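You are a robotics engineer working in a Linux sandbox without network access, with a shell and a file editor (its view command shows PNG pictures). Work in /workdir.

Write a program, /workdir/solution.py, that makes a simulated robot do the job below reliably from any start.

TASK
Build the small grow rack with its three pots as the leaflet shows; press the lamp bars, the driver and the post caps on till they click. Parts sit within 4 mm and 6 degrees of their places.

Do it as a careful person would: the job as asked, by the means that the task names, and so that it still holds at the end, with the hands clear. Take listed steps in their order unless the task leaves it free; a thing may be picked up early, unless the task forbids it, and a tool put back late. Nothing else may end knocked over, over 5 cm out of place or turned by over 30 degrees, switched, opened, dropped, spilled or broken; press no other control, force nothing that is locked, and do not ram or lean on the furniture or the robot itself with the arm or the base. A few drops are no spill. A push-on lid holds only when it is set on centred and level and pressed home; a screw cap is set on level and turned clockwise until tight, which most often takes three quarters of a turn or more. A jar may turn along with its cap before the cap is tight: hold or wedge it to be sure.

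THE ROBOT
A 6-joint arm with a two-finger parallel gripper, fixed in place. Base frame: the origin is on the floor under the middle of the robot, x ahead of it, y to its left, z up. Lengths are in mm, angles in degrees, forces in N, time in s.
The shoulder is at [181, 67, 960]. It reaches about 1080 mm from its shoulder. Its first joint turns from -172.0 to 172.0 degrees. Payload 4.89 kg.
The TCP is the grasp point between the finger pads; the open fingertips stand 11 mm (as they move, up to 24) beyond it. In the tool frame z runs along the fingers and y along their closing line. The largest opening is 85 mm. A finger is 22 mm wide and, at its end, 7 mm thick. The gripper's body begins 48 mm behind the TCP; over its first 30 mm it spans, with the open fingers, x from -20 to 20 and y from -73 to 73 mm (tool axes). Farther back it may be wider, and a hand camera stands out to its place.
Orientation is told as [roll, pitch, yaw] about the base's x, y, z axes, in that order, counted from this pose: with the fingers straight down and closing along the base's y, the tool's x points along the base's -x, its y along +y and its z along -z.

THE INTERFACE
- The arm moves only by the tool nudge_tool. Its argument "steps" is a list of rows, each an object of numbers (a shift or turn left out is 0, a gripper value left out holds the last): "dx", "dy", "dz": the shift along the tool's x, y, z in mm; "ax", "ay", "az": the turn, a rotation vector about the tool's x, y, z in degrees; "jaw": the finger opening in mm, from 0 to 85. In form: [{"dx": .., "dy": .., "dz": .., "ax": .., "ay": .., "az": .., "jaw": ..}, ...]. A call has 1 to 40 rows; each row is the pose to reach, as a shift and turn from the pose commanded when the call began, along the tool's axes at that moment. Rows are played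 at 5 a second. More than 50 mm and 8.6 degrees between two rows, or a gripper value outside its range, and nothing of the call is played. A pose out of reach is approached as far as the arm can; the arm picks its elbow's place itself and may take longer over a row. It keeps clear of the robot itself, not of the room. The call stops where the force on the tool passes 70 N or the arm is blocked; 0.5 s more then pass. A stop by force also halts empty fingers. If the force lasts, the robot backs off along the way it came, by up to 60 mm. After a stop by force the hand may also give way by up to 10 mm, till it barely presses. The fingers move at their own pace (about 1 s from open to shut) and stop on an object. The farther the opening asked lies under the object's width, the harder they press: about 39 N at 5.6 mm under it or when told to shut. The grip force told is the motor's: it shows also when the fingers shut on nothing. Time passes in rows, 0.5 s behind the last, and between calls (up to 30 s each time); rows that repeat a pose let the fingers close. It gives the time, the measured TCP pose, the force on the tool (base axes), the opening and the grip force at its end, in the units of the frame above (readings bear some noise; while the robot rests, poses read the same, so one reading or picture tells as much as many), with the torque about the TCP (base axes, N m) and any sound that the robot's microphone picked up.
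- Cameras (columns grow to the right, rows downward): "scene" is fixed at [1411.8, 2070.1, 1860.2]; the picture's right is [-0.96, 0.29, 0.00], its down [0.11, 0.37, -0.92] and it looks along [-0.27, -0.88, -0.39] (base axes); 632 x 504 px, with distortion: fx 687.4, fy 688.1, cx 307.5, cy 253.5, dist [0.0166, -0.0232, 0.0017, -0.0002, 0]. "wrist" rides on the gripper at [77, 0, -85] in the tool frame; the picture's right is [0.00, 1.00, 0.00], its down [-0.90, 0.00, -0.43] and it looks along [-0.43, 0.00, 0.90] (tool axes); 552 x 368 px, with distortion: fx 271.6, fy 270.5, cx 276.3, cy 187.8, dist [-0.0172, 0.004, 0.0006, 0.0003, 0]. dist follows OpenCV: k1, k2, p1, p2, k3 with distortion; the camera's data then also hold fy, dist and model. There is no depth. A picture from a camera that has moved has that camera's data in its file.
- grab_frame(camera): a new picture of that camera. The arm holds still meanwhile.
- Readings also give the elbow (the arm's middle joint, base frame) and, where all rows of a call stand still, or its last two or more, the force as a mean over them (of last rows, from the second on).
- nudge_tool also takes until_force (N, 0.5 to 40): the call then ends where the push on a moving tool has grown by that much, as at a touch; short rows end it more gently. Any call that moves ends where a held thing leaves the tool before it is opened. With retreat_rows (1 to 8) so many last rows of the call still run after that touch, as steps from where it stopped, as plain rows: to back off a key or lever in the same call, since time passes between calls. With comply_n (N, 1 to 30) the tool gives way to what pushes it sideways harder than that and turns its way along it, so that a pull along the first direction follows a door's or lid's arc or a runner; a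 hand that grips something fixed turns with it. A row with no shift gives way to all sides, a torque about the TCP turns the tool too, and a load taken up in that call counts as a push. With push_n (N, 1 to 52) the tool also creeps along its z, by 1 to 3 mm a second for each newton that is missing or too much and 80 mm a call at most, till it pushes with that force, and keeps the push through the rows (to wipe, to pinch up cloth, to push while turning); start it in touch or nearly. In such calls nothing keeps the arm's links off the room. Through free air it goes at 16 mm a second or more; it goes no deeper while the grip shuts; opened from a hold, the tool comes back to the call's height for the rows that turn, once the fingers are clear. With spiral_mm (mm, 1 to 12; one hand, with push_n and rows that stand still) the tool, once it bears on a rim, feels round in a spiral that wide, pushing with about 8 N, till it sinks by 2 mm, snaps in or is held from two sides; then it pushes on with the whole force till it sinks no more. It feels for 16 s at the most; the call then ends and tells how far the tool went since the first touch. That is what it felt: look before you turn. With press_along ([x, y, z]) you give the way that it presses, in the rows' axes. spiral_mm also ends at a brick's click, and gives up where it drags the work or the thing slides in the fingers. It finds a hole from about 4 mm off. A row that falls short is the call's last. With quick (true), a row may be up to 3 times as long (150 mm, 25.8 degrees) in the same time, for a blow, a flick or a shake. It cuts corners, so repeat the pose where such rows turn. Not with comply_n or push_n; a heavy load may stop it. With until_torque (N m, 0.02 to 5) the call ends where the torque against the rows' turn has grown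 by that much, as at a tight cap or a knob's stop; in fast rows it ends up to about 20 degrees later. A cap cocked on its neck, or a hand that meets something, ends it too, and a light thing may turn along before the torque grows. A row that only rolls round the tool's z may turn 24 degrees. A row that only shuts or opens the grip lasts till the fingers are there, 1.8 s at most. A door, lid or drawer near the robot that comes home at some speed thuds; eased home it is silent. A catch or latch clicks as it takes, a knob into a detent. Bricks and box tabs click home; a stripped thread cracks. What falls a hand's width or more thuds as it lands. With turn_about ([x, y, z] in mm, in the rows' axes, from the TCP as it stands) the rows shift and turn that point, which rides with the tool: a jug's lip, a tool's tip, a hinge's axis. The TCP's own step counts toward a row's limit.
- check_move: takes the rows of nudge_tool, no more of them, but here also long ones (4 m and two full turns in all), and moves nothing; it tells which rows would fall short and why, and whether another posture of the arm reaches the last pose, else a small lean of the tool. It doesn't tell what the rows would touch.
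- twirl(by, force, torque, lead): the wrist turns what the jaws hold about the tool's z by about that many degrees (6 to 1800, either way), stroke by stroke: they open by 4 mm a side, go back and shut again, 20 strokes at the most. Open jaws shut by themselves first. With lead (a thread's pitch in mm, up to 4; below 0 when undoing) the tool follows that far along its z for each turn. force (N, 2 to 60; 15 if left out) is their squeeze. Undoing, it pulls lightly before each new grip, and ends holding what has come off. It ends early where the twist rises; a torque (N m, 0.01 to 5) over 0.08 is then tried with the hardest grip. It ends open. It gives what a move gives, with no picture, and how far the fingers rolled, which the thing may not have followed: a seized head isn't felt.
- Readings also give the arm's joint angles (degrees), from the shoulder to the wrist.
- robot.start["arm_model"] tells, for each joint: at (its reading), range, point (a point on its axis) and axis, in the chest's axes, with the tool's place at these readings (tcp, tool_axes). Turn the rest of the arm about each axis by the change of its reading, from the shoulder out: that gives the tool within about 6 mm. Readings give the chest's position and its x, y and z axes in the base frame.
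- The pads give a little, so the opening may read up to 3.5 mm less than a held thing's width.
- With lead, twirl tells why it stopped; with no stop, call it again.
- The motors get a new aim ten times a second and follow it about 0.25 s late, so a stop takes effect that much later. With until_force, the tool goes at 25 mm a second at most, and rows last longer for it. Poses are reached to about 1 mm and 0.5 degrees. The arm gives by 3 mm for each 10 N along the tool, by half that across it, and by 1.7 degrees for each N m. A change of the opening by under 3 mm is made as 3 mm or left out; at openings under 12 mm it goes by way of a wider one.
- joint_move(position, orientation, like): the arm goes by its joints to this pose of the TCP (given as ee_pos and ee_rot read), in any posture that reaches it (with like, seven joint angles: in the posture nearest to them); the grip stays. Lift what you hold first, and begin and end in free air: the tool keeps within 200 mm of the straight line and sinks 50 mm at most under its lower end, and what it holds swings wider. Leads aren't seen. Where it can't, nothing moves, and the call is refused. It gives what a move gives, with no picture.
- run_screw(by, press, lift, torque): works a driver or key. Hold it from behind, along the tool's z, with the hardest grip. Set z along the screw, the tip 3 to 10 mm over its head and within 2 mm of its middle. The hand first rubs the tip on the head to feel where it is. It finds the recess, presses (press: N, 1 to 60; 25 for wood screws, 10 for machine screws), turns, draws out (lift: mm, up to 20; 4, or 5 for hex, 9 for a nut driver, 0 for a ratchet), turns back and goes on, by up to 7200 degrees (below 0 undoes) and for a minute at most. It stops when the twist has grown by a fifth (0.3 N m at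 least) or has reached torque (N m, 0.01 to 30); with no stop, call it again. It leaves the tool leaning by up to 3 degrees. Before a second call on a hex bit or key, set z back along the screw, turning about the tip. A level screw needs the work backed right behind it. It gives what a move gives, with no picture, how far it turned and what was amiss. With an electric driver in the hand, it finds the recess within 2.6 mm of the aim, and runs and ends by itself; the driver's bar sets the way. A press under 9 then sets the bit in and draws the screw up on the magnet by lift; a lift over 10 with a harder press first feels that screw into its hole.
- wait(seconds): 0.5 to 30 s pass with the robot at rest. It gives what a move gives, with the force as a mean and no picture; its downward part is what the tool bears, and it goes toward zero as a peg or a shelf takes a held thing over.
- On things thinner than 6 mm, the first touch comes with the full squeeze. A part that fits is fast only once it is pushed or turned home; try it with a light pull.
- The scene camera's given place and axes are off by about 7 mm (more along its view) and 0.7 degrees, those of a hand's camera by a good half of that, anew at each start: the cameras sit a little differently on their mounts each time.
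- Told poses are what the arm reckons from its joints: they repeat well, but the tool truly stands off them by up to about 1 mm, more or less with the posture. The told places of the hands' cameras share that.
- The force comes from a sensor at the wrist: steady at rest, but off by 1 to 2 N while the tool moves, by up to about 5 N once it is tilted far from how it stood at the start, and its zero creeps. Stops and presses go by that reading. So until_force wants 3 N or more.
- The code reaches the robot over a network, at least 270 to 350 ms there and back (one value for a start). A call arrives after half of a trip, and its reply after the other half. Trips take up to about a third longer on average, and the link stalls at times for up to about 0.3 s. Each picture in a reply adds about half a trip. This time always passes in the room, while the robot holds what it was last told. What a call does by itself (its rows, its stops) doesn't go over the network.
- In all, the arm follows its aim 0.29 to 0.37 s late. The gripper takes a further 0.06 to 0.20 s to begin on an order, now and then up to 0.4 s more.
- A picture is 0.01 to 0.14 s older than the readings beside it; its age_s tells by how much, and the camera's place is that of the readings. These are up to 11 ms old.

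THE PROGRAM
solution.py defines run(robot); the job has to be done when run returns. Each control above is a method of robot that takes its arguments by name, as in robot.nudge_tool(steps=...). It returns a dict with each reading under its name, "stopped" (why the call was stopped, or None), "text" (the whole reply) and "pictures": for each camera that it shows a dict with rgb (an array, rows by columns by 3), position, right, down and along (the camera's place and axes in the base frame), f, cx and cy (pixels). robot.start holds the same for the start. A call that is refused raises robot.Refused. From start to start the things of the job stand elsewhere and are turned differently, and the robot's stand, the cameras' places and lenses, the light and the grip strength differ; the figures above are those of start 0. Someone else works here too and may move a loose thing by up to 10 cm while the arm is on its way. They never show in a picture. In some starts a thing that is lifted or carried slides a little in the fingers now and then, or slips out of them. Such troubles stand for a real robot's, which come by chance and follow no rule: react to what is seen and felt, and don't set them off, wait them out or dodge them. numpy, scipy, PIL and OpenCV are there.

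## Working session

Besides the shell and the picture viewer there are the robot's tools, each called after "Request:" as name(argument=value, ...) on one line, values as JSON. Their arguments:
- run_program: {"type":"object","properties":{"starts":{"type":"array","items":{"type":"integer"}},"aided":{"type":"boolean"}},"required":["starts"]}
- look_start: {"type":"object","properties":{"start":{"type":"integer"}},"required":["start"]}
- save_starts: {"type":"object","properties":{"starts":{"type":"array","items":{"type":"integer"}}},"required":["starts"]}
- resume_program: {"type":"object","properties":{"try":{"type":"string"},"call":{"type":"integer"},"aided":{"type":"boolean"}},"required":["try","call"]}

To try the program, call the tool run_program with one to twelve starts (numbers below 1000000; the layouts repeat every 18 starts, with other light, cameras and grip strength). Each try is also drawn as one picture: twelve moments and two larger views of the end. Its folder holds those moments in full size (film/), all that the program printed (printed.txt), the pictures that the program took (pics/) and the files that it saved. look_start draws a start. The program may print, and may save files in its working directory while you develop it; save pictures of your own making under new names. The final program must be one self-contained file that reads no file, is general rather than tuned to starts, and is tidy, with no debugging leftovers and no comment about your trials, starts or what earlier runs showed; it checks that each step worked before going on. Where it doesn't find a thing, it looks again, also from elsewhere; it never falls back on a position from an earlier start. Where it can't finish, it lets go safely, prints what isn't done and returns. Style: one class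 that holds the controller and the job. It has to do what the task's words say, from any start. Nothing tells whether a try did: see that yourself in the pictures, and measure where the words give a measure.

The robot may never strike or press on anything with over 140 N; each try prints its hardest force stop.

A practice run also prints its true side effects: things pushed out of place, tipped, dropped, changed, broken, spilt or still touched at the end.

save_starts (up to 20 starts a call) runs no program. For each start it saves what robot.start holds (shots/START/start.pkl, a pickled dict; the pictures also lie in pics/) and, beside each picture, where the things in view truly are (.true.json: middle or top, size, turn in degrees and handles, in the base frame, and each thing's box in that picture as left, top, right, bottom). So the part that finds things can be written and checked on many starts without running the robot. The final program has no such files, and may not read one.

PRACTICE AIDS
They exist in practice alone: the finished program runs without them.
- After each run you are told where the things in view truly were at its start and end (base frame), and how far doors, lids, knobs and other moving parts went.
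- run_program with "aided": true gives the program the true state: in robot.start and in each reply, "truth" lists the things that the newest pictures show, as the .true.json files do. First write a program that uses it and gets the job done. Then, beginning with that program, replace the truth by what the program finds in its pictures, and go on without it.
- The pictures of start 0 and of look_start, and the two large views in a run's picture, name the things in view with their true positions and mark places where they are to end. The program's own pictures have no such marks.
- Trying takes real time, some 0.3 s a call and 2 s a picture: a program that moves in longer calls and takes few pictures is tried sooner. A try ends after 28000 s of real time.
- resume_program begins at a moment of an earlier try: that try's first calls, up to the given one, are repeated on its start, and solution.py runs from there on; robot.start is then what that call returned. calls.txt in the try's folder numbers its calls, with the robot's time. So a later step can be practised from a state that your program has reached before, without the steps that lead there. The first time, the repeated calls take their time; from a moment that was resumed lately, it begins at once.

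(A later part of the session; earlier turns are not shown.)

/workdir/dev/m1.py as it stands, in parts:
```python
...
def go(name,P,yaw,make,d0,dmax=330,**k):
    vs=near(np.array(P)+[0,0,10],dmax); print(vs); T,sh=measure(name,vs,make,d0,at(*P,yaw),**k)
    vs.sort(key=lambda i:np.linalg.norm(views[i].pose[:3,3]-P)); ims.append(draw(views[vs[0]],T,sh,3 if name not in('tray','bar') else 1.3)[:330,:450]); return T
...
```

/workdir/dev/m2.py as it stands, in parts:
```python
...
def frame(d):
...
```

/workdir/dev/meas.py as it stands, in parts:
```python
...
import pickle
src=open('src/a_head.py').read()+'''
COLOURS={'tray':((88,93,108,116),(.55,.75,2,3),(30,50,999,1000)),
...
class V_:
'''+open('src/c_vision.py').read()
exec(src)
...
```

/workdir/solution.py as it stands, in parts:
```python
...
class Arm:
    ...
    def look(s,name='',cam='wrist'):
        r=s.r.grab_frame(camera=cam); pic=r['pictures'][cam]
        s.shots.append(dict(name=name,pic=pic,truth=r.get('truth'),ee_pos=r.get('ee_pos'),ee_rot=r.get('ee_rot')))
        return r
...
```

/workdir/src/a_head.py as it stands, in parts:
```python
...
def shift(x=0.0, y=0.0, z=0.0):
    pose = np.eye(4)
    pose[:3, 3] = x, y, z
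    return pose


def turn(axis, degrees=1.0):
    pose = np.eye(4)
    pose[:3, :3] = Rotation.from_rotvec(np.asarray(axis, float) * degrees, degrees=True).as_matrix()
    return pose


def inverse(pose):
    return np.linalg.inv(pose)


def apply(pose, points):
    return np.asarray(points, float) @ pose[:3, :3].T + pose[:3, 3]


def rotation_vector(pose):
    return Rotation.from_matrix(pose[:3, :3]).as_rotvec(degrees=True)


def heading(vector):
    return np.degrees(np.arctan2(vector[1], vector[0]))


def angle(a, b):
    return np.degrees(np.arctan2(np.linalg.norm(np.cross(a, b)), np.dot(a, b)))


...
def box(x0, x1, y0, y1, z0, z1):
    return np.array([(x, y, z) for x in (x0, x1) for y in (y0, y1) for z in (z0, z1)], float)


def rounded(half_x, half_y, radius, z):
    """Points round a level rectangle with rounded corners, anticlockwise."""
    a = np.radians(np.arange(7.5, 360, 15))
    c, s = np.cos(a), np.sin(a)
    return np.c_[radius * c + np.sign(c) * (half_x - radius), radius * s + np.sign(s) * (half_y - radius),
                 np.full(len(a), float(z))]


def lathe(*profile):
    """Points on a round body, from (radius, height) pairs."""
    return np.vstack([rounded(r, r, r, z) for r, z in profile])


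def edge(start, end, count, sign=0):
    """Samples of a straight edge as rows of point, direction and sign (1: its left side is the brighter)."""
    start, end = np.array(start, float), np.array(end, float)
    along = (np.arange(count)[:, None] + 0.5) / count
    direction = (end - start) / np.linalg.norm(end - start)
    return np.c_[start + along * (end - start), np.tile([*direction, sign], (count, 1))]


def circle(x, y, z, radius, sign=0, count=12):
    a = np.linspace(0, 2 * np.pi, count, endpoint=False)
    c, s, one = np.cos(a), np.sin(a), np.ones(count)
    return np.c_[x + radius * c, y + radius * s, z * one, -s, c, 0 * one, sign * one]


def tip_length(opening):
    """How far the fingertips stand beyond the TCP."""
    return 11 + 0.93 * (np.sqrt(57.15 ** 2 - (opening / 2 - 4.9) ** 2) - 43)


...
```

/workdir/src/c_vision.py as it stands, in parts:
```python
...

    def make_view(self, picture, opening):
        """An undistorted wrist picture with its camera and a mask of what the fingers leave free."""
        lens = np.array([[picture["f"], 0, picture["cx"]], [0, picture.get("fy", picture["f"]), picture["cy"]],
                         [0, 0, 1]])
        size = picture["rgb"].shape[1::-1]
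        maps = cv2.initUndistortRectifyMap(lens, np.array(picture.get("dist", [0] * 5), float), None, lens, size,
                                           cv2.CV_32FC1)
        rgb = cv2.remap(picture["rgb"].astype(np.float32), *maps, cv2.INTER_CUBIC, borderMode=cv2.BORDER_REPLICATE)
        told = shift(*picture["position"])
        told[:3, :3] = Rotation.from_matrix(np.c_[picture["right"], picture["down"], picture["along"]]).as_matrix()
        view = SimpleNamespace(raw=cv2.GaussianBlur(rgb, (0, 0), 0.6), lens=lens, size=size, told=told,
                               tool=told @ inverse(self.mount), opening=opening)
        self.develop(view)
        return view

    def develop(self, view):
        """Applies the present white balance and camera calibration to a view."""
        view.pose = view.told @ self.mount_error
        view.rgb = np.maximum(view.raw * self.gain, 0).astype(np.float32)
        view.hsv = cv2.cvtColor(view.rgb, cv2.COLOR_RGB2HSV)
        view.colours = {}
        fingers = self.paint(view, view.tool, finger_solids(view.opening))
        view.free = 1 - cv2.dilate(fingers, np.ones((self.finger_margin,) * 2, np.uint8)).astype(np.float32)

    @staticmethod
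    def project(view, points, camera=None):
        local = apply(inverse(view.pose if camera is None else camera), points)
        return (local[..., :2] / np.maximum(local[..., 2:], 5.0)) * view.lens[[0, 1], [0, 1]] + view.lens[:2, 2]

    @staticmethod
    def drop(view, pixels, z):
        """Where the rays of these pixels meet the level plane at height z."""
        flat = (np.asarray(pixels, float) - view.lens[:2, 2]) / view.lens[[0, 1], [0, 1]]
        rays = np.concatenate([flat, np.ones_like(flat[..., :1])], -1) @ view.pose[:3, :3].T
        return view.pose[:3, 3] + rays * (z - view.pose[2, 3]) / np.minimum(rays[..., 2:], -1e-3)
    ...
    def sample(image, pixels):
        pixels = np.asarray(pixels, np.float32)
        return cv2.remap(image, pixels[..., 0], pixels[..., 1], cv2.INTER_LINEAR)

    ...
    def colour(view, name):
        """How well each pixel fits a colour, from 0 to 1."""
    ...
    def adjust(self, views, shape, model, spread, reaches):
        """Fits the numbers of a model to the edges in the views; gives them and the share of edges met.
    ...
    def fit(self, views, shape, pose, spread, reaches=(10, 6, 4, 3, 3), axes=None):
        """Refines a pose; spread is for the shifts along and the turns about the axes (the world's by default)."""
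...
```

View /workdir/tmp/a.png

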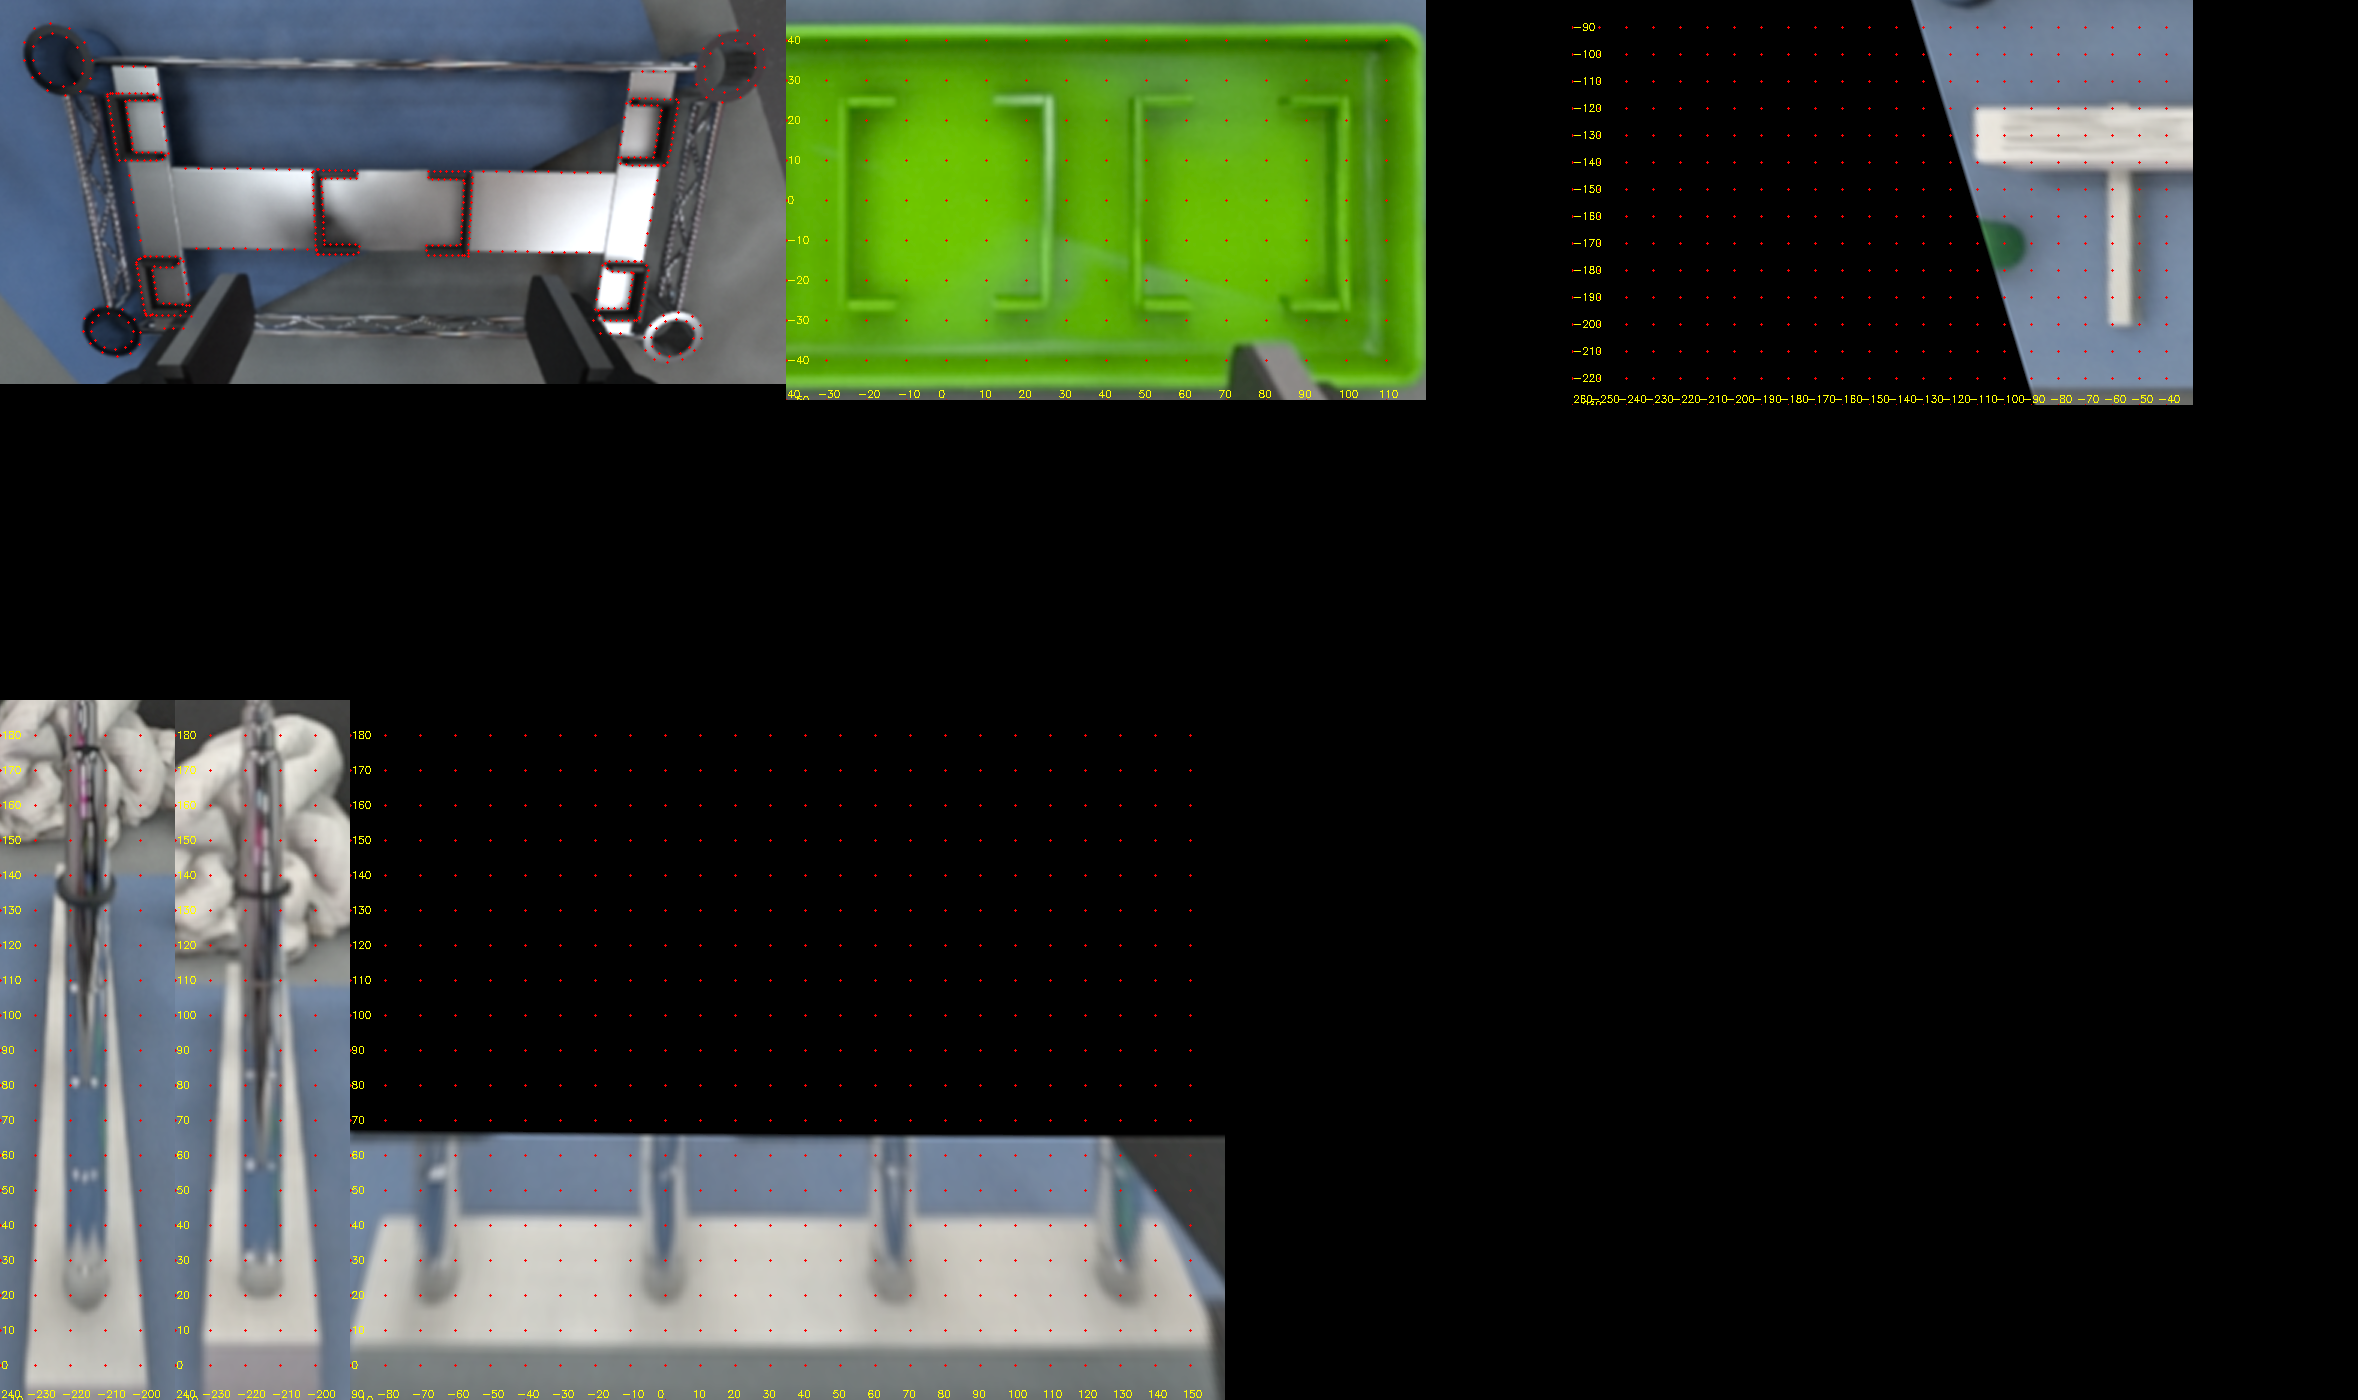

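```bash
cd /workdir
python3 - <<'E'
s=open('src/a_head.py').read()
s+='''
def block(x0, x1, y0, y1, z0, z1, radius=0.0, pose=np.eye(4)):
    """An obstacle: a box with rounded upright edges, as (pose of its middle, half sizes, radius)."""
    low, high = np.minimum([x0, y0, z0], [x1, y1, z1]), np.maximum([x0, y0, z0], [x1, y1, z1])
    return pose @ shift(*(low + high) / 2), (high - low) / 2, radius


def disc(radius, z0, z1, x=0.0, y=0.0):
    return block(x - radius, x + radius, y - radius, y + radius, z0, z1, radius)


def skin(blocks):
    """Points all over some blocks, as rows of position and radius."""
    points = []
    for pose, half, radius in blocks:
        grid = np.meshgrid(*(np.linspace(-h, h, int(2 * h / 12) + 2) for h in half))
        grid = np.stack(grid, -1).reshape(-1, 3)
        grid = grid[(abs(grid) > half - 0.01).any(1)]
        corner = np.maximum(abs(grid[:, :2]) - half[:2] + radius, 0)
        beyond = 1 - radius / np.maximum(np.linalg.norm(corner, axis=1, keepdims=True), radius + 1e-6)
        grid[:, :2] -= np.sign(grid[:, :2]) * corner * beyond
        points.append(apply(pose, grid))
    return np.pad(np.vstack(points), ((0, 0), (0, 1)))


def hand_balls(opening):
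    """The fingers, the gripper and its camera as rows of position and radius in the tool's frame."""
    tip, half = tip_length(opening), opening / 2
    side = [(x, half + y, tip - z, 0) for x in (-11, -5.5, 0, 5.5, 11) for y in (0, 7.5) for z in (0, 7, 14, 22)]
    side += [(x, half + y, tip - z, 8) for x in (-6, 6) for y, z in ((7, 33), (14, 42), (23, 51), (8, 50))]
    side += [(0, 22, -70, 20), (0, 46, -72, 20), (0, half / 2 + 32, tip - 68, 16), (80, 12, -98, 22)]
    middle = [(0, 0, -70, 20), (0, 0, -112, 42), (0, 0, -150, 46), (0, 0, -195, 46), (50, 0, -118, 22)]
    return np.vstack([side, np.array(side) * [1, -1, 1, 1], middle])


def make_shape(colour, solids, blocks, height, edges=(), turns=None, **more):
    """solids and edges are what the camera sees, blocks what the hand must avoid; turns map it onto itself."""
    return SimpleNamespace(colour=colour, solids=solids, blocks=blocks, skin=skin(blocks), height=height,
                           middle=np.array([0, 0, height / 2]), edges=np.vstack(edges) if edges else (),
                           turns=turns, **more)


def pot_shape(colour):
    return make_shape(colour, [np.vstack([rounded(21, 21, 4, 0), rounded(26, 26, 4, 42)])],
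                      [block(-22, 22, -22, 22, 0, 20, 4), block(-26, 26, -26, 26, 20, 66, 4)], 42,
                      turns=(0, 90, 180, 270), area=(90, 9000), sure=0.2)


def frame_shape():
    solids, edges = [], []
    blocks = [block(-96, 96, -18.5, 18.5, 16, 19)]
    for s in (-1, 1):
        solids.append(box(30.8, 33.3, -18.3, 18.3, 19, 25) * [s, 1, 1])
        edges.append(edge((s * 114, -18, 19), (s * 114, 18, 19), 6))
        blocks += [block(s * 96, s * 114, -60, 60, 16, 25), block(s * 15, s * 33, -18.5, 18.5, 19, 25),
                   block(-135, 135, s * 60.3, s * 63.7, 2, 18), block(s * 133.3, s * 136.7, -62, 62, 2, 18)]
        for k in (-1, 1):
            solids += [wall * [s, k, 1] for wall in (
                box(15.2, 33.3, 15.8, 18.3, 19, 25), box(110.7, 113.2, 22.7, 49.3, 19, 25),
                box(97.2, 113.2, 46.8, 49.3, 19, 25), box(97.2, 113.2, 22.7, 25.2, 19, 25))]
            edges += [edge((s * 36, k * 18.5, 19), (s * 92, k * 18.5, 19), 12),
                      edge((s * 96, k * 22, 19), (s * 96, k * 56, 19), 6),
                      edge((s * 98, k * 60, 19), (s * 112, k * 60, 19), 3),
                      circle(s * 135, k * 62, 19, 13.8), circle(s * 135, k * 62, 19, 10.1)]
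            blocks.append(disc(15, 0, 19, s * 135, k * 62))
    return make_shape("black", solids, blocks, 25, edges, turns=(0, 180), sure=0.4)


def base_shape():
    corners = np.array([(122.4, -59, 24), (122.4, 59, 24), (-122.4, 59, 24), (-122.4, -59, 24)])
    edges = [edge(0.9 * a + 0.1 * b, 0.1 * a + 0.9 * b, 20, 1) for a, b in zip(corners, np.roll(corners, -1, 0))]
    blocks = [block(-137, 137, -64, 64, 0, 24)]
    for x, y in SOCKETS:
        edges += [circle(x, y, 32.3, 11.8), circle(x, y, 30.2, 6.4, -1)]
        blocks.append(disc(12.5, 0, 32.5, x, y))
    return make_shape("white", [], blocks, 24, edges)


DOWN = turn(Y, 180)
SOCKETS = ((135, 62), (135, -62), (-135, 62), (-135, -62))
HOLDER = ((-215, -130), (-215, -65), (-215, 0), (-215, 65))
MAT = (-437, 445, -223, 107)
BENCH = (-760, 720, -262, 440)
BENCH_LEVEL = -8
USUAL_MAT_HEIGHT = 748
MAT_COLOUR = np.array([95, 122, 160])

# Soft limits (none, full, full, none) of hue, saturation and value, once the mat has MAT_COLOUR.
COLOURS = {
    "lime": ((88, 93, 108, 116), (0.55, 0.75, 2, 3), (30, 50, 999, 1000)),
    "green": ((108, 116, 148, 165), (0.25, 0.38, 0.8, 0.9), (25, 45, 999, 1000)),
    "yellow": ((36, 41, 59, 66), (0.4, 0.58, 2, 3), (60, 90, 999, 1000)),
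    "orange": ((8, 14, 34, 40), (0.45, 0.6, 2, 3), (55, 75, 999, 1000)),
    "purple": ((255, 268, 296, 310), (0.3, 0.42, 2, 3), (25, 40, 999, 1000)),
    "blue": ((216, 220, 240, 250), (0.55, 0.68, 2, 3), (25, 40, 999, 1000)),
    "black": (None, (-2, -1, 0.35, 0.6), (-2, -1, 55, 85)),
    "white": (None, (-2, -1, 0.12, 0.25), (135, 175, 999, 1000)),
    "mat": ((195, 205, 222, 232), (0.15, 0.25, 0.55, 0.65), (45, 70, 999, 1000)),
    "grey": (None, (-2, -1, 0.15, 0.25), (60, 90, 999, 1000)),
}

SHAPES = {
    "base": base_shape(),
    "tray": make_shape(
        "lime", [np.vstack([rounded(110.6, 40.3, 5, 0), rounded(112.5, 42.5, 5, 20)])],
        [block(-111, 111, -41, 41, 0, 3)] + [block(-112.5, 112.5, s * 40, s * 42.5, 0, 20) for s in (-1, 1)]
        + [block(s * 110, s * 112.5, -42.5, 42.5, 0, 20) for s in (-1, 1)], 20,
        turns=(0, 180), area=(5000, 40000), sure=0.45),
    "kale pot": pot_shape("orange"),
    "shiso pot": pot_shape("purple"),
    "radish pot": pot_shape("blue"),
    "post": make_shape(
        "black", [], [disc(6, 0, 175), disc(9, 134, 137)], 175, sure=0.4),
    "collar": make_shape(
        "black", [lathe((13.5, 0), (13.5, 3.5)), lathe((11.5, 3.5), (9.2, 20.7))],
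        [disc(13.5, 0, 3.5), disc(10.8, 3.5, 21)], 21, area=(250, 1500), sure=0.55),
    "frame": frame_shape(),
    "bar": make_shape(
        "white", [np.vstack([rounded(110, 9.9, 1.5, 0), rounded(110, 9.9, 1.5, 16)])],
        [block(-110, 110, -10, 10, 0, 16)], 16, turns=(0, 180), sure=0.45),
    "driver": make_shape(
        "yellow", [np.vstack([rounded(29.7, 15, 2, 0), rounded(29.7, 15, 2, 27), rounded(28.7, 14, 2, 28)])],
        [block(-30, 30, -15, 15, 0, 28)], 28, turns=(0, 180), area=(700, 6000), sure=0.5),
    "cap": make_shape(
        "green", [lathe((9.8, 0), (9.8, 15.8), (8.3, 17.3))], [disc(10, 0, 17)], 17, area=(120, 1100), sure=0.5),
}

# What stands fast round the rack: bench, mat, post holder, the two rests of the lamp bars, wall shelf.
STATION = ([block(*BENCH, -50, BENCH_LEVEL), block(*MAT, -20, 0), block(-230, -200, -152, 87, 0, 25)]
           + [block(x - 3.5, x + 3.5, -201, -117, 0, 7) for x in (-58, 58)]
           + [block(-900, 900, 30, 500, 610, 700)] + SHAPES["base"].blocks)


class RackBuilder:
    """The controller and the job."""

    Failed = type("Failed", (Exception,), {})

    def __init__(self, robot):
        self.robot = robot
        self.reading = robot.start
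        self.world = np.eye(4)
        self.jaw = 85.0
        self.sounds = []
        self.parts = []
        self.fixtures = []
        self.held = None
        self.gain = np.ones(3)
        self.mount_error = np.eye(4)
        self.finger_margin = 25
        picture = robot.start["pictures"]["wrist"]
        self.mount = inverse(self.tool) @ self.camera_pose(picture)
        self.links = self.measure_arm(robot.start["arm_model"], robot.start["chest position"])

'''
open('src/a_head.py','w').write(s)
s=open('src/c_vision.py').read()
s=s.replace('''    def make_view(self''','''    @staticmethod
    def camera_pose(picture):
        pose = shift(*picture["position"])
        pose[:3, :3] = Rotation.from_matrix(np.c_[picture["right"], picture["down"], picture["along"]]).as_matrix()
        return pose

    def snap(self):
        return self.make_view(self.robot.grab_frame(camera="wrist")["pictures"]["wrist"], self.reading["width"])

    def make_view(self''',1)
s=s.replace('''        told = shift(*picture["position"])
        told[:3, :3] = Rotation.from_matrix(np.c_[picture["right"], picture["down"], picture["along"]]).as_matrix()
        view = SimpleNamespace(raw=cv2.GaussianBlur(rgb, (0, 0), 0.6), lens=lens, size=size, told=told,
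                               tool=told @ inverse(self.mount), opening=opening)
''','''        view = SimpleNamespace(raw=cv2.GaussianBlur(rgb, (0, 0), 0.6), lens=lens, size=size,
                               told=self.camera_pose(picture), opening=opening)
''')
s=s.replace('''        view.pose = view.told @ self.mount_error
''','''        view.pose = self.world @ view.told @ self.mount_error
        view.tool = self.world @ view.told @ inverse(self.mount)
''')
open('src/c_vision.py','w').write(s)
E
cat > src/b_motion.py <<'E'
    # ---------------------------------------------------------------- the arm

    @property
    def tool(self):
        """The measured pose of the TCP."""
        pose = shift(*self.reading["ee_pos"])
        pose[:3, :3] = Rotation.from_euler("xyz", self.reading["ee_rot"], degrees=True).as_matrix()
        return self.world @ pose @ DOWN

    @property
    def force(self):
        return self.world[:3, :3] @ self.reading["wrist_force"]

    @staticmethod
    def measure_arm(model, chest):
        """The arm's axis and link lengths."""
        point, axis = np.array(model["point"]), np.array(model["axis"])
        flat = point - np.outer(point @ axis[1], axis[1])
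        wrist = point[6] + axis[6] * ((point[5] - point[6]) @ axis[6])
        side = (wrist - point[0]) @ axis[1]
        return SimpleNamespace(
            foot=point[0] + chest, upper=np.linalg.norm(flat[3] - flat[1]), fore=np.linalg.norm(flat[4] - flat[3]),
            side=side, link=abs((wrist - point[4]) @ axis[5]), hand=np.linalg.norm(wrist - model["tcp"]))

    def posture(self, pose):
        """The arm's links for a pose of the TCP, as rows of position and radius; None if it is out of reach."""
        arm, pose = self.links, inverse(self.world) @ pose
        wrist = pose[:3, 3] - arm.hand * pose[:3, 2] - arm.foot
        spread = np.hypot(*wrist[:2])
        if spread < 230 or pose[2, 2] > -0.35:
            return None
        pan = np.arctan2(wrist[1], wrist[0]) - np.arcsin(arm.side / spread)
        out, across = np.array([np.cos(pan), np.sin(pan), 0]), np.array([-np.sin(pan), np.cos(pan), 0])
        link = np.cross(pose[:3, 2], across)
        link /= np.linalg.norm(link)
        corner = wrist - arm.link * link
        end = corner - arm.side * across
        span = np.linalg.norm(end)
        roll = np.degrees(np.arctan2(-link @ pose[:3, 1], -link @ pose[:3, 0]))
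        if not 200 < span < arm.upper + arm.fore - 10 or abs(roll) > 169:
            return None
        lift = (np.arctan2(end[2], end @ out)
                + np.arccos((span ** 2 + arm.upper ** 2 - arm.fore ** 2) / (2 * span * arm.upper)))
        elbow = arm.upper * (np.cos(lift) * out + np.sin(lift) * Z)
        joints = [wrist, (wrist + corner) / 2, corner, (corner + end) / 2, *np.linspace(end, elbow, 7)]
        return np.c_[apply(self.world, np.array(joints) + arm.foot), np.full(len(joints), 58.0)]

    def lean_and_twist(self, pose):
        """An orientation as a lean from straight down and a twist, counted the way that the wrist can go."""
        axis = np.cross(-Z, pose[:3, 2])
        lean = axis / (np.linalg.norm(axis) + 1e-9) * angle(-Z, pose[:3, 2])
        twist = heading((turn(-lean) @ pose @ DOWN)[:3, 0])
        wrist = pose[:3, 3] - self.links.hand * pose[:3, 2] - apply(self.world, self.links.foot)
        middle = heading(wrist) - np.degrees(np.arcsin(min(1.0, self.links.side / np.hypot(*wrist[:2]))))
        return np.array([*lean, middle + (twist - middle + 180) % 360 - 180])

    def between(self, start, end, step, degrees=7.5):
        """Poses along a straight move, without its start."""
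        a, b = self.lean_and_twist(start), self.lean_and_twist(end)
        turning = np.linalg.norm(b[:3] - a[:3]) + abs(b[3] - a[3])
        count = int(max(np.linalg.norm(end[:3, 3] - start[:3, 3]) / step, turning / degrees)) + 1
        poses = []
        for k in np.arange(1, count + 1) / count:
            mixed = a + k * (b - a)
            poses.append(shift(*(start + k * (end - start))[:3, 3]) @ turn(mixed[:3]) @ turn(Z, mixed[3]) @ DOWN)
        return poses

    def play(self, poses, **options):
        """Sends poses as rows. Tells whether all of them were played."""
        while poses:
            origin = inverse(self.tool)
            steps = [origin @ pose for pose in poses[:40]]
            rows = [dict(zip(("dx", "dy", "dz", "ax", "ay", "az", "jaw"),
                             map(float, (*step[:3, 3], *rotation_vector(step), self.jaw)))) for step in steps]
            self.note(self.robot.nudge_tool(steps=rows, **options))
            if self.reading["stopped"]:
                return False
            poses = poses[40:]
        return True

    def note(self, reading):
        self.reading = reading
        self.sounds += [line for line in reading["text"].lower().splitlines() if "sound" in line]

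    def move(self, *stops, step=45.0):
        """Goes through free air by straight lines, pausing at each corner."""
        poses, start = [], self.tool
        for stop in stops:
            poses += self.between(start, stop, step) + [stop]
            start = stop
        if not self.play(poses):
            raise self.Failed(f"the arm stopped: {self.reading['stopped']}")

    def settle(self, pose):
        """Takes out what the last move fell short of a pose."""
        for _ in range(3):
            error = inverse(self.tool) @ pose
            if np.linalg.norm(error[:3, 3]) < 0.3 and np.linalg.norm(rotation_vector(error)) < 0.15:
                return
            self.move(pose, step=10)

    def feel(self, way, limit, step=2.0):
        """Shifts the tool slowly until it is pushed back with limit N. Tells whether it met something."""
        start = self.tool
        return not self.play(self.between(start, shift(*way) @ start, step), until_force=limit)

    def set_jaw(self, opening):
        self.jaw = float(np.clip(opening, 0, 85))
        self.play([self.tool] * 2)

    # ---------------------------------------------------------------- keeping clear

    def obstacles(self, without=(), extra=()):
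        """The blocks of the station and of all parts that lie about, stacked for clearance()."""
        blocks = self.fixtures + list(extra)
        for part in self.parts:
            if part is not self.held and not any(part is other for other in without):
                blocks += [(part.pose @ pose, half, radius) for pose, half, radius in part.shape.blocks]
        return [np.array(column) for column in zip(*blocks)]

    @staticmethod
    def clearance(balls, obstacles):
        """The least gap between balls (rows of position and radius) and the obstacles."""
        poses, halves, radii = obstacles
        middle = balls[:, :3].mean(0)
        size = (np.linalg.norm(balls[:, :3] - middle, axis=1) + balls[:, 3]).max()
        gaps = abs(np.einsum("mi,mij->mj", middle - poses[:, :3, 3], poses[:, :3, :3])) - halves
        near = np.linalg.norm(np.maximum(gaps, 0), axis=1) < size + 30
        if not near.any():
            return 30.0
        poses, halves, radii = poses[near], halves[near], radii[near, None]
        q = abs((balls[:, :3] - poses[:, None, :3, 3]) @ poses[:, :3, :3]) - halves[:, None]
        x, y, z = q[..., 0] + radii, q[..., 1] + radii, q[..., 2]
        flat = np.hypot(np.maximum(x, 0), np.maximum(y, 0)) + np.minimum(np.maximum(x, y), 0) - radii
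        gaps = np.hypot(np.maximum(flat, 0), np.maximum(z, 0)) + np.minimum(np.maximum(flat, z), 0)
        return min(30.0, (gaps - balls[:, 3]).min())

    def room(self, pose, balls, obstacles):
        """The clearance of the arm and of balls that ride with the tool; far below 0 if out of reach."""
        arm = self.posture(pose)
        if arm is None:
            return -999.0
        return min(self.clearance(np.c_[apply(pose, balls[:, :3]), balls[:, 3]], obstacles),
                   self.clearance(arm, obstacles))

    def travel(self, goal):
        """Goes to a pose over or round whatever is in the way, with what the hand holds."""
        start, obstacles = self.tool, self.obstacles()
        balls = hand_balls(self.reading["width"])
        if self.held:
            balls = np.vstack([balls, np.c_[apply(self.held.grip, self.held.shape.skin[:, :3]),
                                            self.held.shape.skin[:, 3]]])
        routes = [[goal]]
        for height in np.arange(min(start[2, 3], goal[2, 3]), 400, 25):
            ups = [shift(z=max(0.0, height - end[2, 3])) @ end for end in (start, goal)]
            routes.append([*ups, goal])
            for y in (-130, -220):
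                fronts = [shift(y=min(0.0, y - up[1, 3])) @ up for up in ups]
                routes += [[ups[0], *fronts, ups[1], goal], [ups[0], fronts[0], ups[1], goal],
                           [ups[0], fronts[1], ups[1], goal]]
                for back in (-70, 70):
                    asides = [shift(x=back) @ pose for pose in (fronts[1], ups[1])]
                    routes.append([ups[0], fronts[0], *asides, ups[1], goal])

        def length(route):
            points = np.array([pose[:3, 3] for pose in (start, *route)])
            return np.linalg.norm(np.diff(points, axis=0), axis=1).sum() + 20 * len(route)

        wanted = min(20.0, self.room(start, balls, obstacles) - 1, self.room(goal, balls, obstacles) - 1)
        best, best_room = None, min(wanted, 3.0) - 1
        for route in sorted(routes, key=length):
            least = 30.0
            for a, b in zip((start, *route), route):
                for pose in self.between(a, b, 18, 10):
                    least = min(least, self.room(pose, balls, obstacles))
                    if least <= best_room:
                        break
                if least <= best_room:
                    break
            if least > best_room:
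                best, best_room = route, least
            if best_room >= wanted:
                break
        if best is None or best_room < -100:
            raise self.Failed("no free way for the arm")
        stops = [b for a, b in zip((start, *best), best) if not np.allclose(a, b, atol=0.01)]
        self.move(*stops, step=30 if self.held else 45)

E
cat > src/d_setup.py <<'E'
    # ---------------------------------------------------------------- finding the rack, calibrating the camera

    def view_pose(self, target, distance, azimuth, slant):
        """The tool's pose from which the camera looks at a point, heading azimuth and slant off straight down."""
        own_slant = angle(self.mount[:3, 2], Z)
        pose = turn(Z, azimuth) @ turn(Y, own_slant - slant) @ DOWN
        return shift(*(target - apply(pose @ self.mount, distance * Z))) @ pose

    def look_at(self, target, distance, azimuth, slant=22.0):
        """Takes a picture of a point, as nearly as asked as the arm and the room allow."""
        obstacles, balls = self.obstacles(), hand_balls(self.reading["width"])
        options = [(abs(a) / 30 + abs(s) / 10 + d / 40, distance + d, azimuth + a, slant + s)
                   for a in range(-180, 180, 15) for s in (0, -10, 10, 20, 30) for d in (0, 30, 60, 100, 150)]
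        tries = 0
        for _, *option in sorted(options):
            pose = self.view_pose(target, *option)
            if self.room(pose, balls, obstacles) >= 20 and self.in_sight(target, (pose @ self.mount)[:3, 3]):
                try:
                    self.travel(pose)
                    return self.snap()
                except self.Failed:
                    tries += 1
                    if self.reading["stopped"] or tries > 5:
                        raise
        raise self.Failed("no place to look from")

    def in_sight(self, target, eye):
        """Whether no part stands between the camera and the surroundings of a point."""
        line = np.linspace(target, eye, 30)
        line = line[np.linalg.norm(line - target, axis=1) > 22]
        near = [part for part in self.parts if np.linalg.norm(apply(part.pose, part.shape.middle) - target) < 25]
        return self.clearance(np.c_[line, np.zeros(len(line))], self.obstacles(near)) > 5

    def balance_colours(self, views):
        """Scales the colours so that the mat has its usual one."""
        pixels = np.concatenate([view.raw[view.free > 0] for view in views])
        hue, saturation, value = cv2.cvtColor(np.maximum(pixels[None], 0), cv2.COLOR_RGB2HSV)[0].T
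        on_mat = (abs(hue - 215) < 17) & (abs(saturation - 0.4) < 0.2) & (value > 75)
        if on_mat.sum() > 2000:
            self.gain = MAT_COLOUR / np.median(pixels[on_mat], 0)
        for view in views:
            self.develop(view)

    def from_above(self, view, image, area, z, cell):
        """An image of a view laid onto the level plane at z, rows along y, and where that is valid."""
        x, y = np.meshgrid(np.arange(area[0], area[1], cell), np.arange(area[2], area[3], cell))
        pixels = self.project(view, np.dstack([x, y, np.full_like(x, z, float)]))
        return self.sample(image, pixels), self.sample(view.free, pixels) > 0.9

    def spot_base(self, views):
        """The rough pose of the base shelf: a white oblong of its size with the mat round it."""
        area, cell = (-1100, 1100, -1100, 1100), 4
        white, mat = (np.max([np.multiply(*self.from_above(view, self.colour(view, name), area,
                                                           USUAL_MAT_HEIGHT + 24, cell)) for view in views], 0)
                      for name in ("white", "mat"))
        white = cv2.morphologyEx((white > 0.5).astype(np.uint8), cv2.MORPH_OPEN,
                                 cv2.getStructuringElement(cv2.MORPH_ELLIPSE, (13, 13)))
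        for contour in cv2.findContours(white, cv2.RETR_EXTERNAL, cv2.CHAIN_APPROX_SIMPLE)[0]:
            middle, sides, yaw = cv2.minAreaRect(contour)
            round_it = cv2.circle(np.zeros_like(white), tuple(map(int, middle)), 190 // cell, 1, 10)
            if (abs(np.sort(sides) * cell / [118, 245] - 1).max() < 0.25 and mat[round_it > 0].mean() > 0.3
                    and cv2.contourArea(contour) > 0.75 * np.prod(sides)):
                pose = (shift(*(np.array(middle) * cell + area[::2]), USUAL_MAT_HEIGHT)
                        @ turn(Z, yaw + 90 * (sides[1] > sides[0])))
                return pose if pose[:2, 1] @ pose[:2, 3] > 0 else pose @ turn(Z, 180)
        return None

    def find_base(self):
        """Looks about in front of the robot until the base shelf is seen."""
        views, first = [], heading(self.tool[:3, 3])
        for slant, offsets in ((47, (-10, 10, 30)), (55, (50, 20, -10, -40)), (38, (-60, -30, 0, 30, 60, 90))):
            for offset in offsets:
                self.move(turn(Z, first + offset) @ shift(480, 0, USUAL_MAT_HEIGHT + 295)
                          @ turn(Y, angle(self.mount[:3, 2], Z) - slant) @ DOWN)
                views.append(self.snap())
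            self.balance_colours(views)
            pose = self.spot_base(views)
            if pose is not None:
                pose, met = self.fit(views, SHAPES["base"], pose, (15, 15, 15, 0.01, 0.01, 4), (14, 10, 6, 4, 3))
                if met > 0.3:
                    return pose
        raise self.Failed("the base shelf is nowhere to be seen")

    def fit_mount(self, views, height_spread):
        """Fits the camera's mount and the base shelf's pose together; the rack's frame follows the latter."""
        def model(numbers, view):
            return shift(*numbers[:3]) @ turn(Z, numbers[3]), view.pose @ shift(*numbers[4:7]) @ turn(numbers[7:])

        numbers, met = self.adjust(views, SHAPES["base"], model, (10, 10, height_spread, 3, 5, 5, 5, 0.6, 0.6, 0.6),
                                   (12, 8, 5, 3, 3, 2))
        self.world = inverse(shift(*numbers[:3]) @ turn(Z, numbers[3])) @ self.world
        self.mount_error = self.mount_error @ shift(*numbers[4:7]) @ turn(numbers[7:])
        for view in views:
            self.develop(view)
        return met

    def calibrate(self):
        """Sets up the rack's frame and the camera from views all round the base shelf and a touch on it."""
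        self.world = inverse(self.find_base())
        self.fixtures = STATION + [block(-230, -200, -145, 80, 0, 180), block(-700, 700, 130, 440, 0, 250),
                                   block(170, 700, -262, 130, 0, 90), block(-700, -170, -262, 130, 0, 90)]
        views = [self.look_at(np.array([x, y, 24.0]), distance, azimuth, slant)
                 for x, y, distance, azimuth, slant in (
                     (0, 0, 260, 90, 25), (0, 0, 250, 180, 22), (0, 10, 200, 120, 10), (0, 0, 200, 60, 40),
                     (0, 0, 250, 0, 22), (0, 0, 190, 90, 25))]
        self.fit_mount(views, 10)
        self.set_jaw(0)
        above = self.view_pose(np.zeros(3), 100, 90, angle(self.mount[:3, 2], Z))
        above[:3, 3] = 0, -30, 24 + tip_length(0) + 12
        self.travel(above)
        rest = self.force
        if not self.feel(-22 * Z, 4, 0.6):
            raise self.Failed("the base shelf isn't where it was seen")
        error = self.tool[2, 3] - tip_length(0) - 24
        self.move(shift(z=60) @ self.tool)
        self.set_jaw(85)
        self.world = shift(z=-error) @ self.world
        self.finger_margin = 7
        for view in views:
            self.develop(view)
        if self.fit_mount(views, 0.2) < 0.5:
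            raise self.Failed("the camera can't be calibrated on the base shelf")

E
cat > src/z_run.py <<'E'

def run(robot):
    RackBuilder(robot).build()
E
cat > dev/tail.py <<'E'


# ================= development only
import pickle as _pk, traceback as _tb, time as _time
_LOG = []
def _f(T): return f"[{T[0,3]:.1f} {T[1,3]:.1f} {T[2,3]:.1f}|{' '.join('%.1f' % a for a in Rotation.from_matrix(T[:3,:3]).as_euler('xyz', degrees=True))}]"
def dbg(*a): _LOG.append(' '.join(_f(x) if isinstance(x, np.ndarray) and x.shape == (4, 4) else str(np.round(x, 2)) if isinstance(x, (np.ndarray, float)) else str(x) for x in a))
class _Rec:
    def __init__(s, robot): s.r = robot; s.start = robot.start; s.Refused = robot.Refused; s.rec = []; s.b = None
    def __getattr__(s, name):
        def call(**k):
            r = getattr(s.r, name)(**k); s.rec.append((name, k, r))
            if name == 'grab_frame': dbg(f'  #{len(s.rec)} pic')
            elif 'ee_pos' in r:
                s.b.reading = r
                extra = [l for l in r['text'].splitlines() if not l.startswith(('t:', 'ee_', 'wrist_f', 'torque', 'width', 'gripper_f', 'joint', 'elbow', 'chest'))]
                dbg(f'  #{len(s.rec)} t{r["t"]} n{len(k.get("steps", ()))}', {a: b for a, b in k.items() if a != 'steps'} or '', s.b.tool @ DOWN, 'w', r['width'], 'g', r['gripper_force'], 'F', s.b.force.round(1), *extra)
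            return r
        return call
def run(robot):
    rec = _Rec(robot); b = rec.b = RackBuilder(rec); t0 = _time.process_time()
    try:
        job(b, rec)
    except Exception:
        dbg(_tb.format_exc()); print(_tb.format_exc()[-300:])
    finally:
        dbg('cpu', _time.process_time() - t0); dbg('WORLD', repr(b.world.tolist()))
        open('log.txt', 'w').write('\n'.join(_LOG))
        if not getattr(robot, 'replay', 0): _pk.dump((robot.start, rec.rec), open('rec.pkl', 'wb'))
E
cat > dev/job.py <<'E'
def job(b, rec):
    b.calibrate()
    dbg('mount', b.mount_error, 'rack', inverse(b.world))
    # how the fingers reach and how the arm gives
    for w in (85, 52, 30, 12, 0):
        b.set_jaw(w)
        T = shift(0, -20, 24 + tip_length(w) + 6) @ turn(Z, 90) @ DOWN
        b.travel(shift(z=20) @ T); b.move(T); dbg('target', T @ DOWN); b.settle(T)
        b.feel(-12 * Z, 4, 0.5); dbg('TIP', w, b.tool[2, 3] - 24, tip_length(w))
        if w == 0:
            for k in range(3): b.play([shift(z=-2) @ b.tool] * 3)
        b.move(shift(z=20) @ b.tool)
E
cat > dev/build.sh <<'E'
#!/bin/bash
# dev/build.sh [final|jobfile]
cd /workdir
if [ "$1" = final ]; then cat src/[a-z]_*.py | grep -v '^ *dbg(' > solution.py
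else cat src/[a-z]_*.py dev/tail.py ${1:-dev/job.py} > solution.py; fi
python3 -c "import solution"
E
chmod +x dev/build.sh; dev/build.sh
```

```text
(no output)
```

Request:
run_program(starts=[6])

```text
start 6: the program ran to its end; ended at 120 s after 66 calls; force stops 0; side effects: none; picture: runs/008_start6/film.png
truly, at the start (base frame, mm): drip tray middle [263.0, -628.0, 758.0], turned -47.0 degrees; kale pot middle [376.0, -600.0, 780.0], turned -151.0 degrees; shiso pot middle [248.0, -397.0, 780.0], turned -65.0 degrees; radish pot middle [327.0, -472.0, 780.0], turned -41.0 degrees; chrome post middle [640.0, -95.0, 835.0], turned -135.0 degrees; tapered collar middle [311.0, -325.0, 758.0], turned -27.0 degrees; chrome post middle [686.0, -141.0, 835.0], turned -135.0 degrees; tapered collar middle [187.0, -433.0, 758.0], turned -152.0 degrees; chrome post middle [732.0, -187.0, 835.0], turned -135.0 degrees; tapered collar middle [357.0, -531.0, 758.0], turned 29.0 degrees; chrome post middle [778.0, -233.0, 835.0], turned -135.0 degrees; tapered collar middle [286.0, -518.0, 758.0], turned -135.0 degrees; lamp frame middle [816.0, 23.0, 760.0], turned -74.0 degrees; lamp bar middle [488.0, -247.0, 763.0], turned -135.0 degrees; lamp bar middle [454.0, -116.0, 750.0], turned -136.0 degrees; clip-on driver middle [481.0, -537.0, 762.0], turned -45.0 degrees
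truly, at the end (base frame, mm): drip tray middle [263.0, -628.0, 758.0], turned -47.0 degrees; kale pot middle [376.0, -600.0, 780.0], turned -151.0 degrees; shiso pot middle [248.0, -397.0, 780.0], turned -65.0 degrees; radish pot middle [327.0, -472.0, 780.0], turned -41.0 degrees; chrome post middle [640.0, -95.0, 835.0], turned -135.0 degrees; tapered collar middle [311.0, -325.0, 758.0], turned -27.0 degrees; chrome post middle [686.0, -141.0, 835.0], turned -135.0 degrees; tapered collar middle [187.0, -433.0, 758.0], turned -152.0 degrees; chrome post middle [732.0, -187.0, 835.0], turned -135.0 degrees; tapered collar middle [357.0, -531.0, 758.0], turned 29.0 degrees; chrome post middle [778.0, -233.0, 835.0], turned -135.0 degrees; lamp frame middle [816.0, 23.0, 760.0], turned -74.0 degrees; lamp bar middle [488.0, -248.0, 763.0], turned -135.0 degrees; lamp bar middle [454.0, -116.0, 750.0], turned -136.0 degrees; clip-on driver middle [481.0, -537.0, 762.0], turned -45.0 degrees; post cap middle [366.0, -355.0, 756.0], turned -25.0 degrees
```

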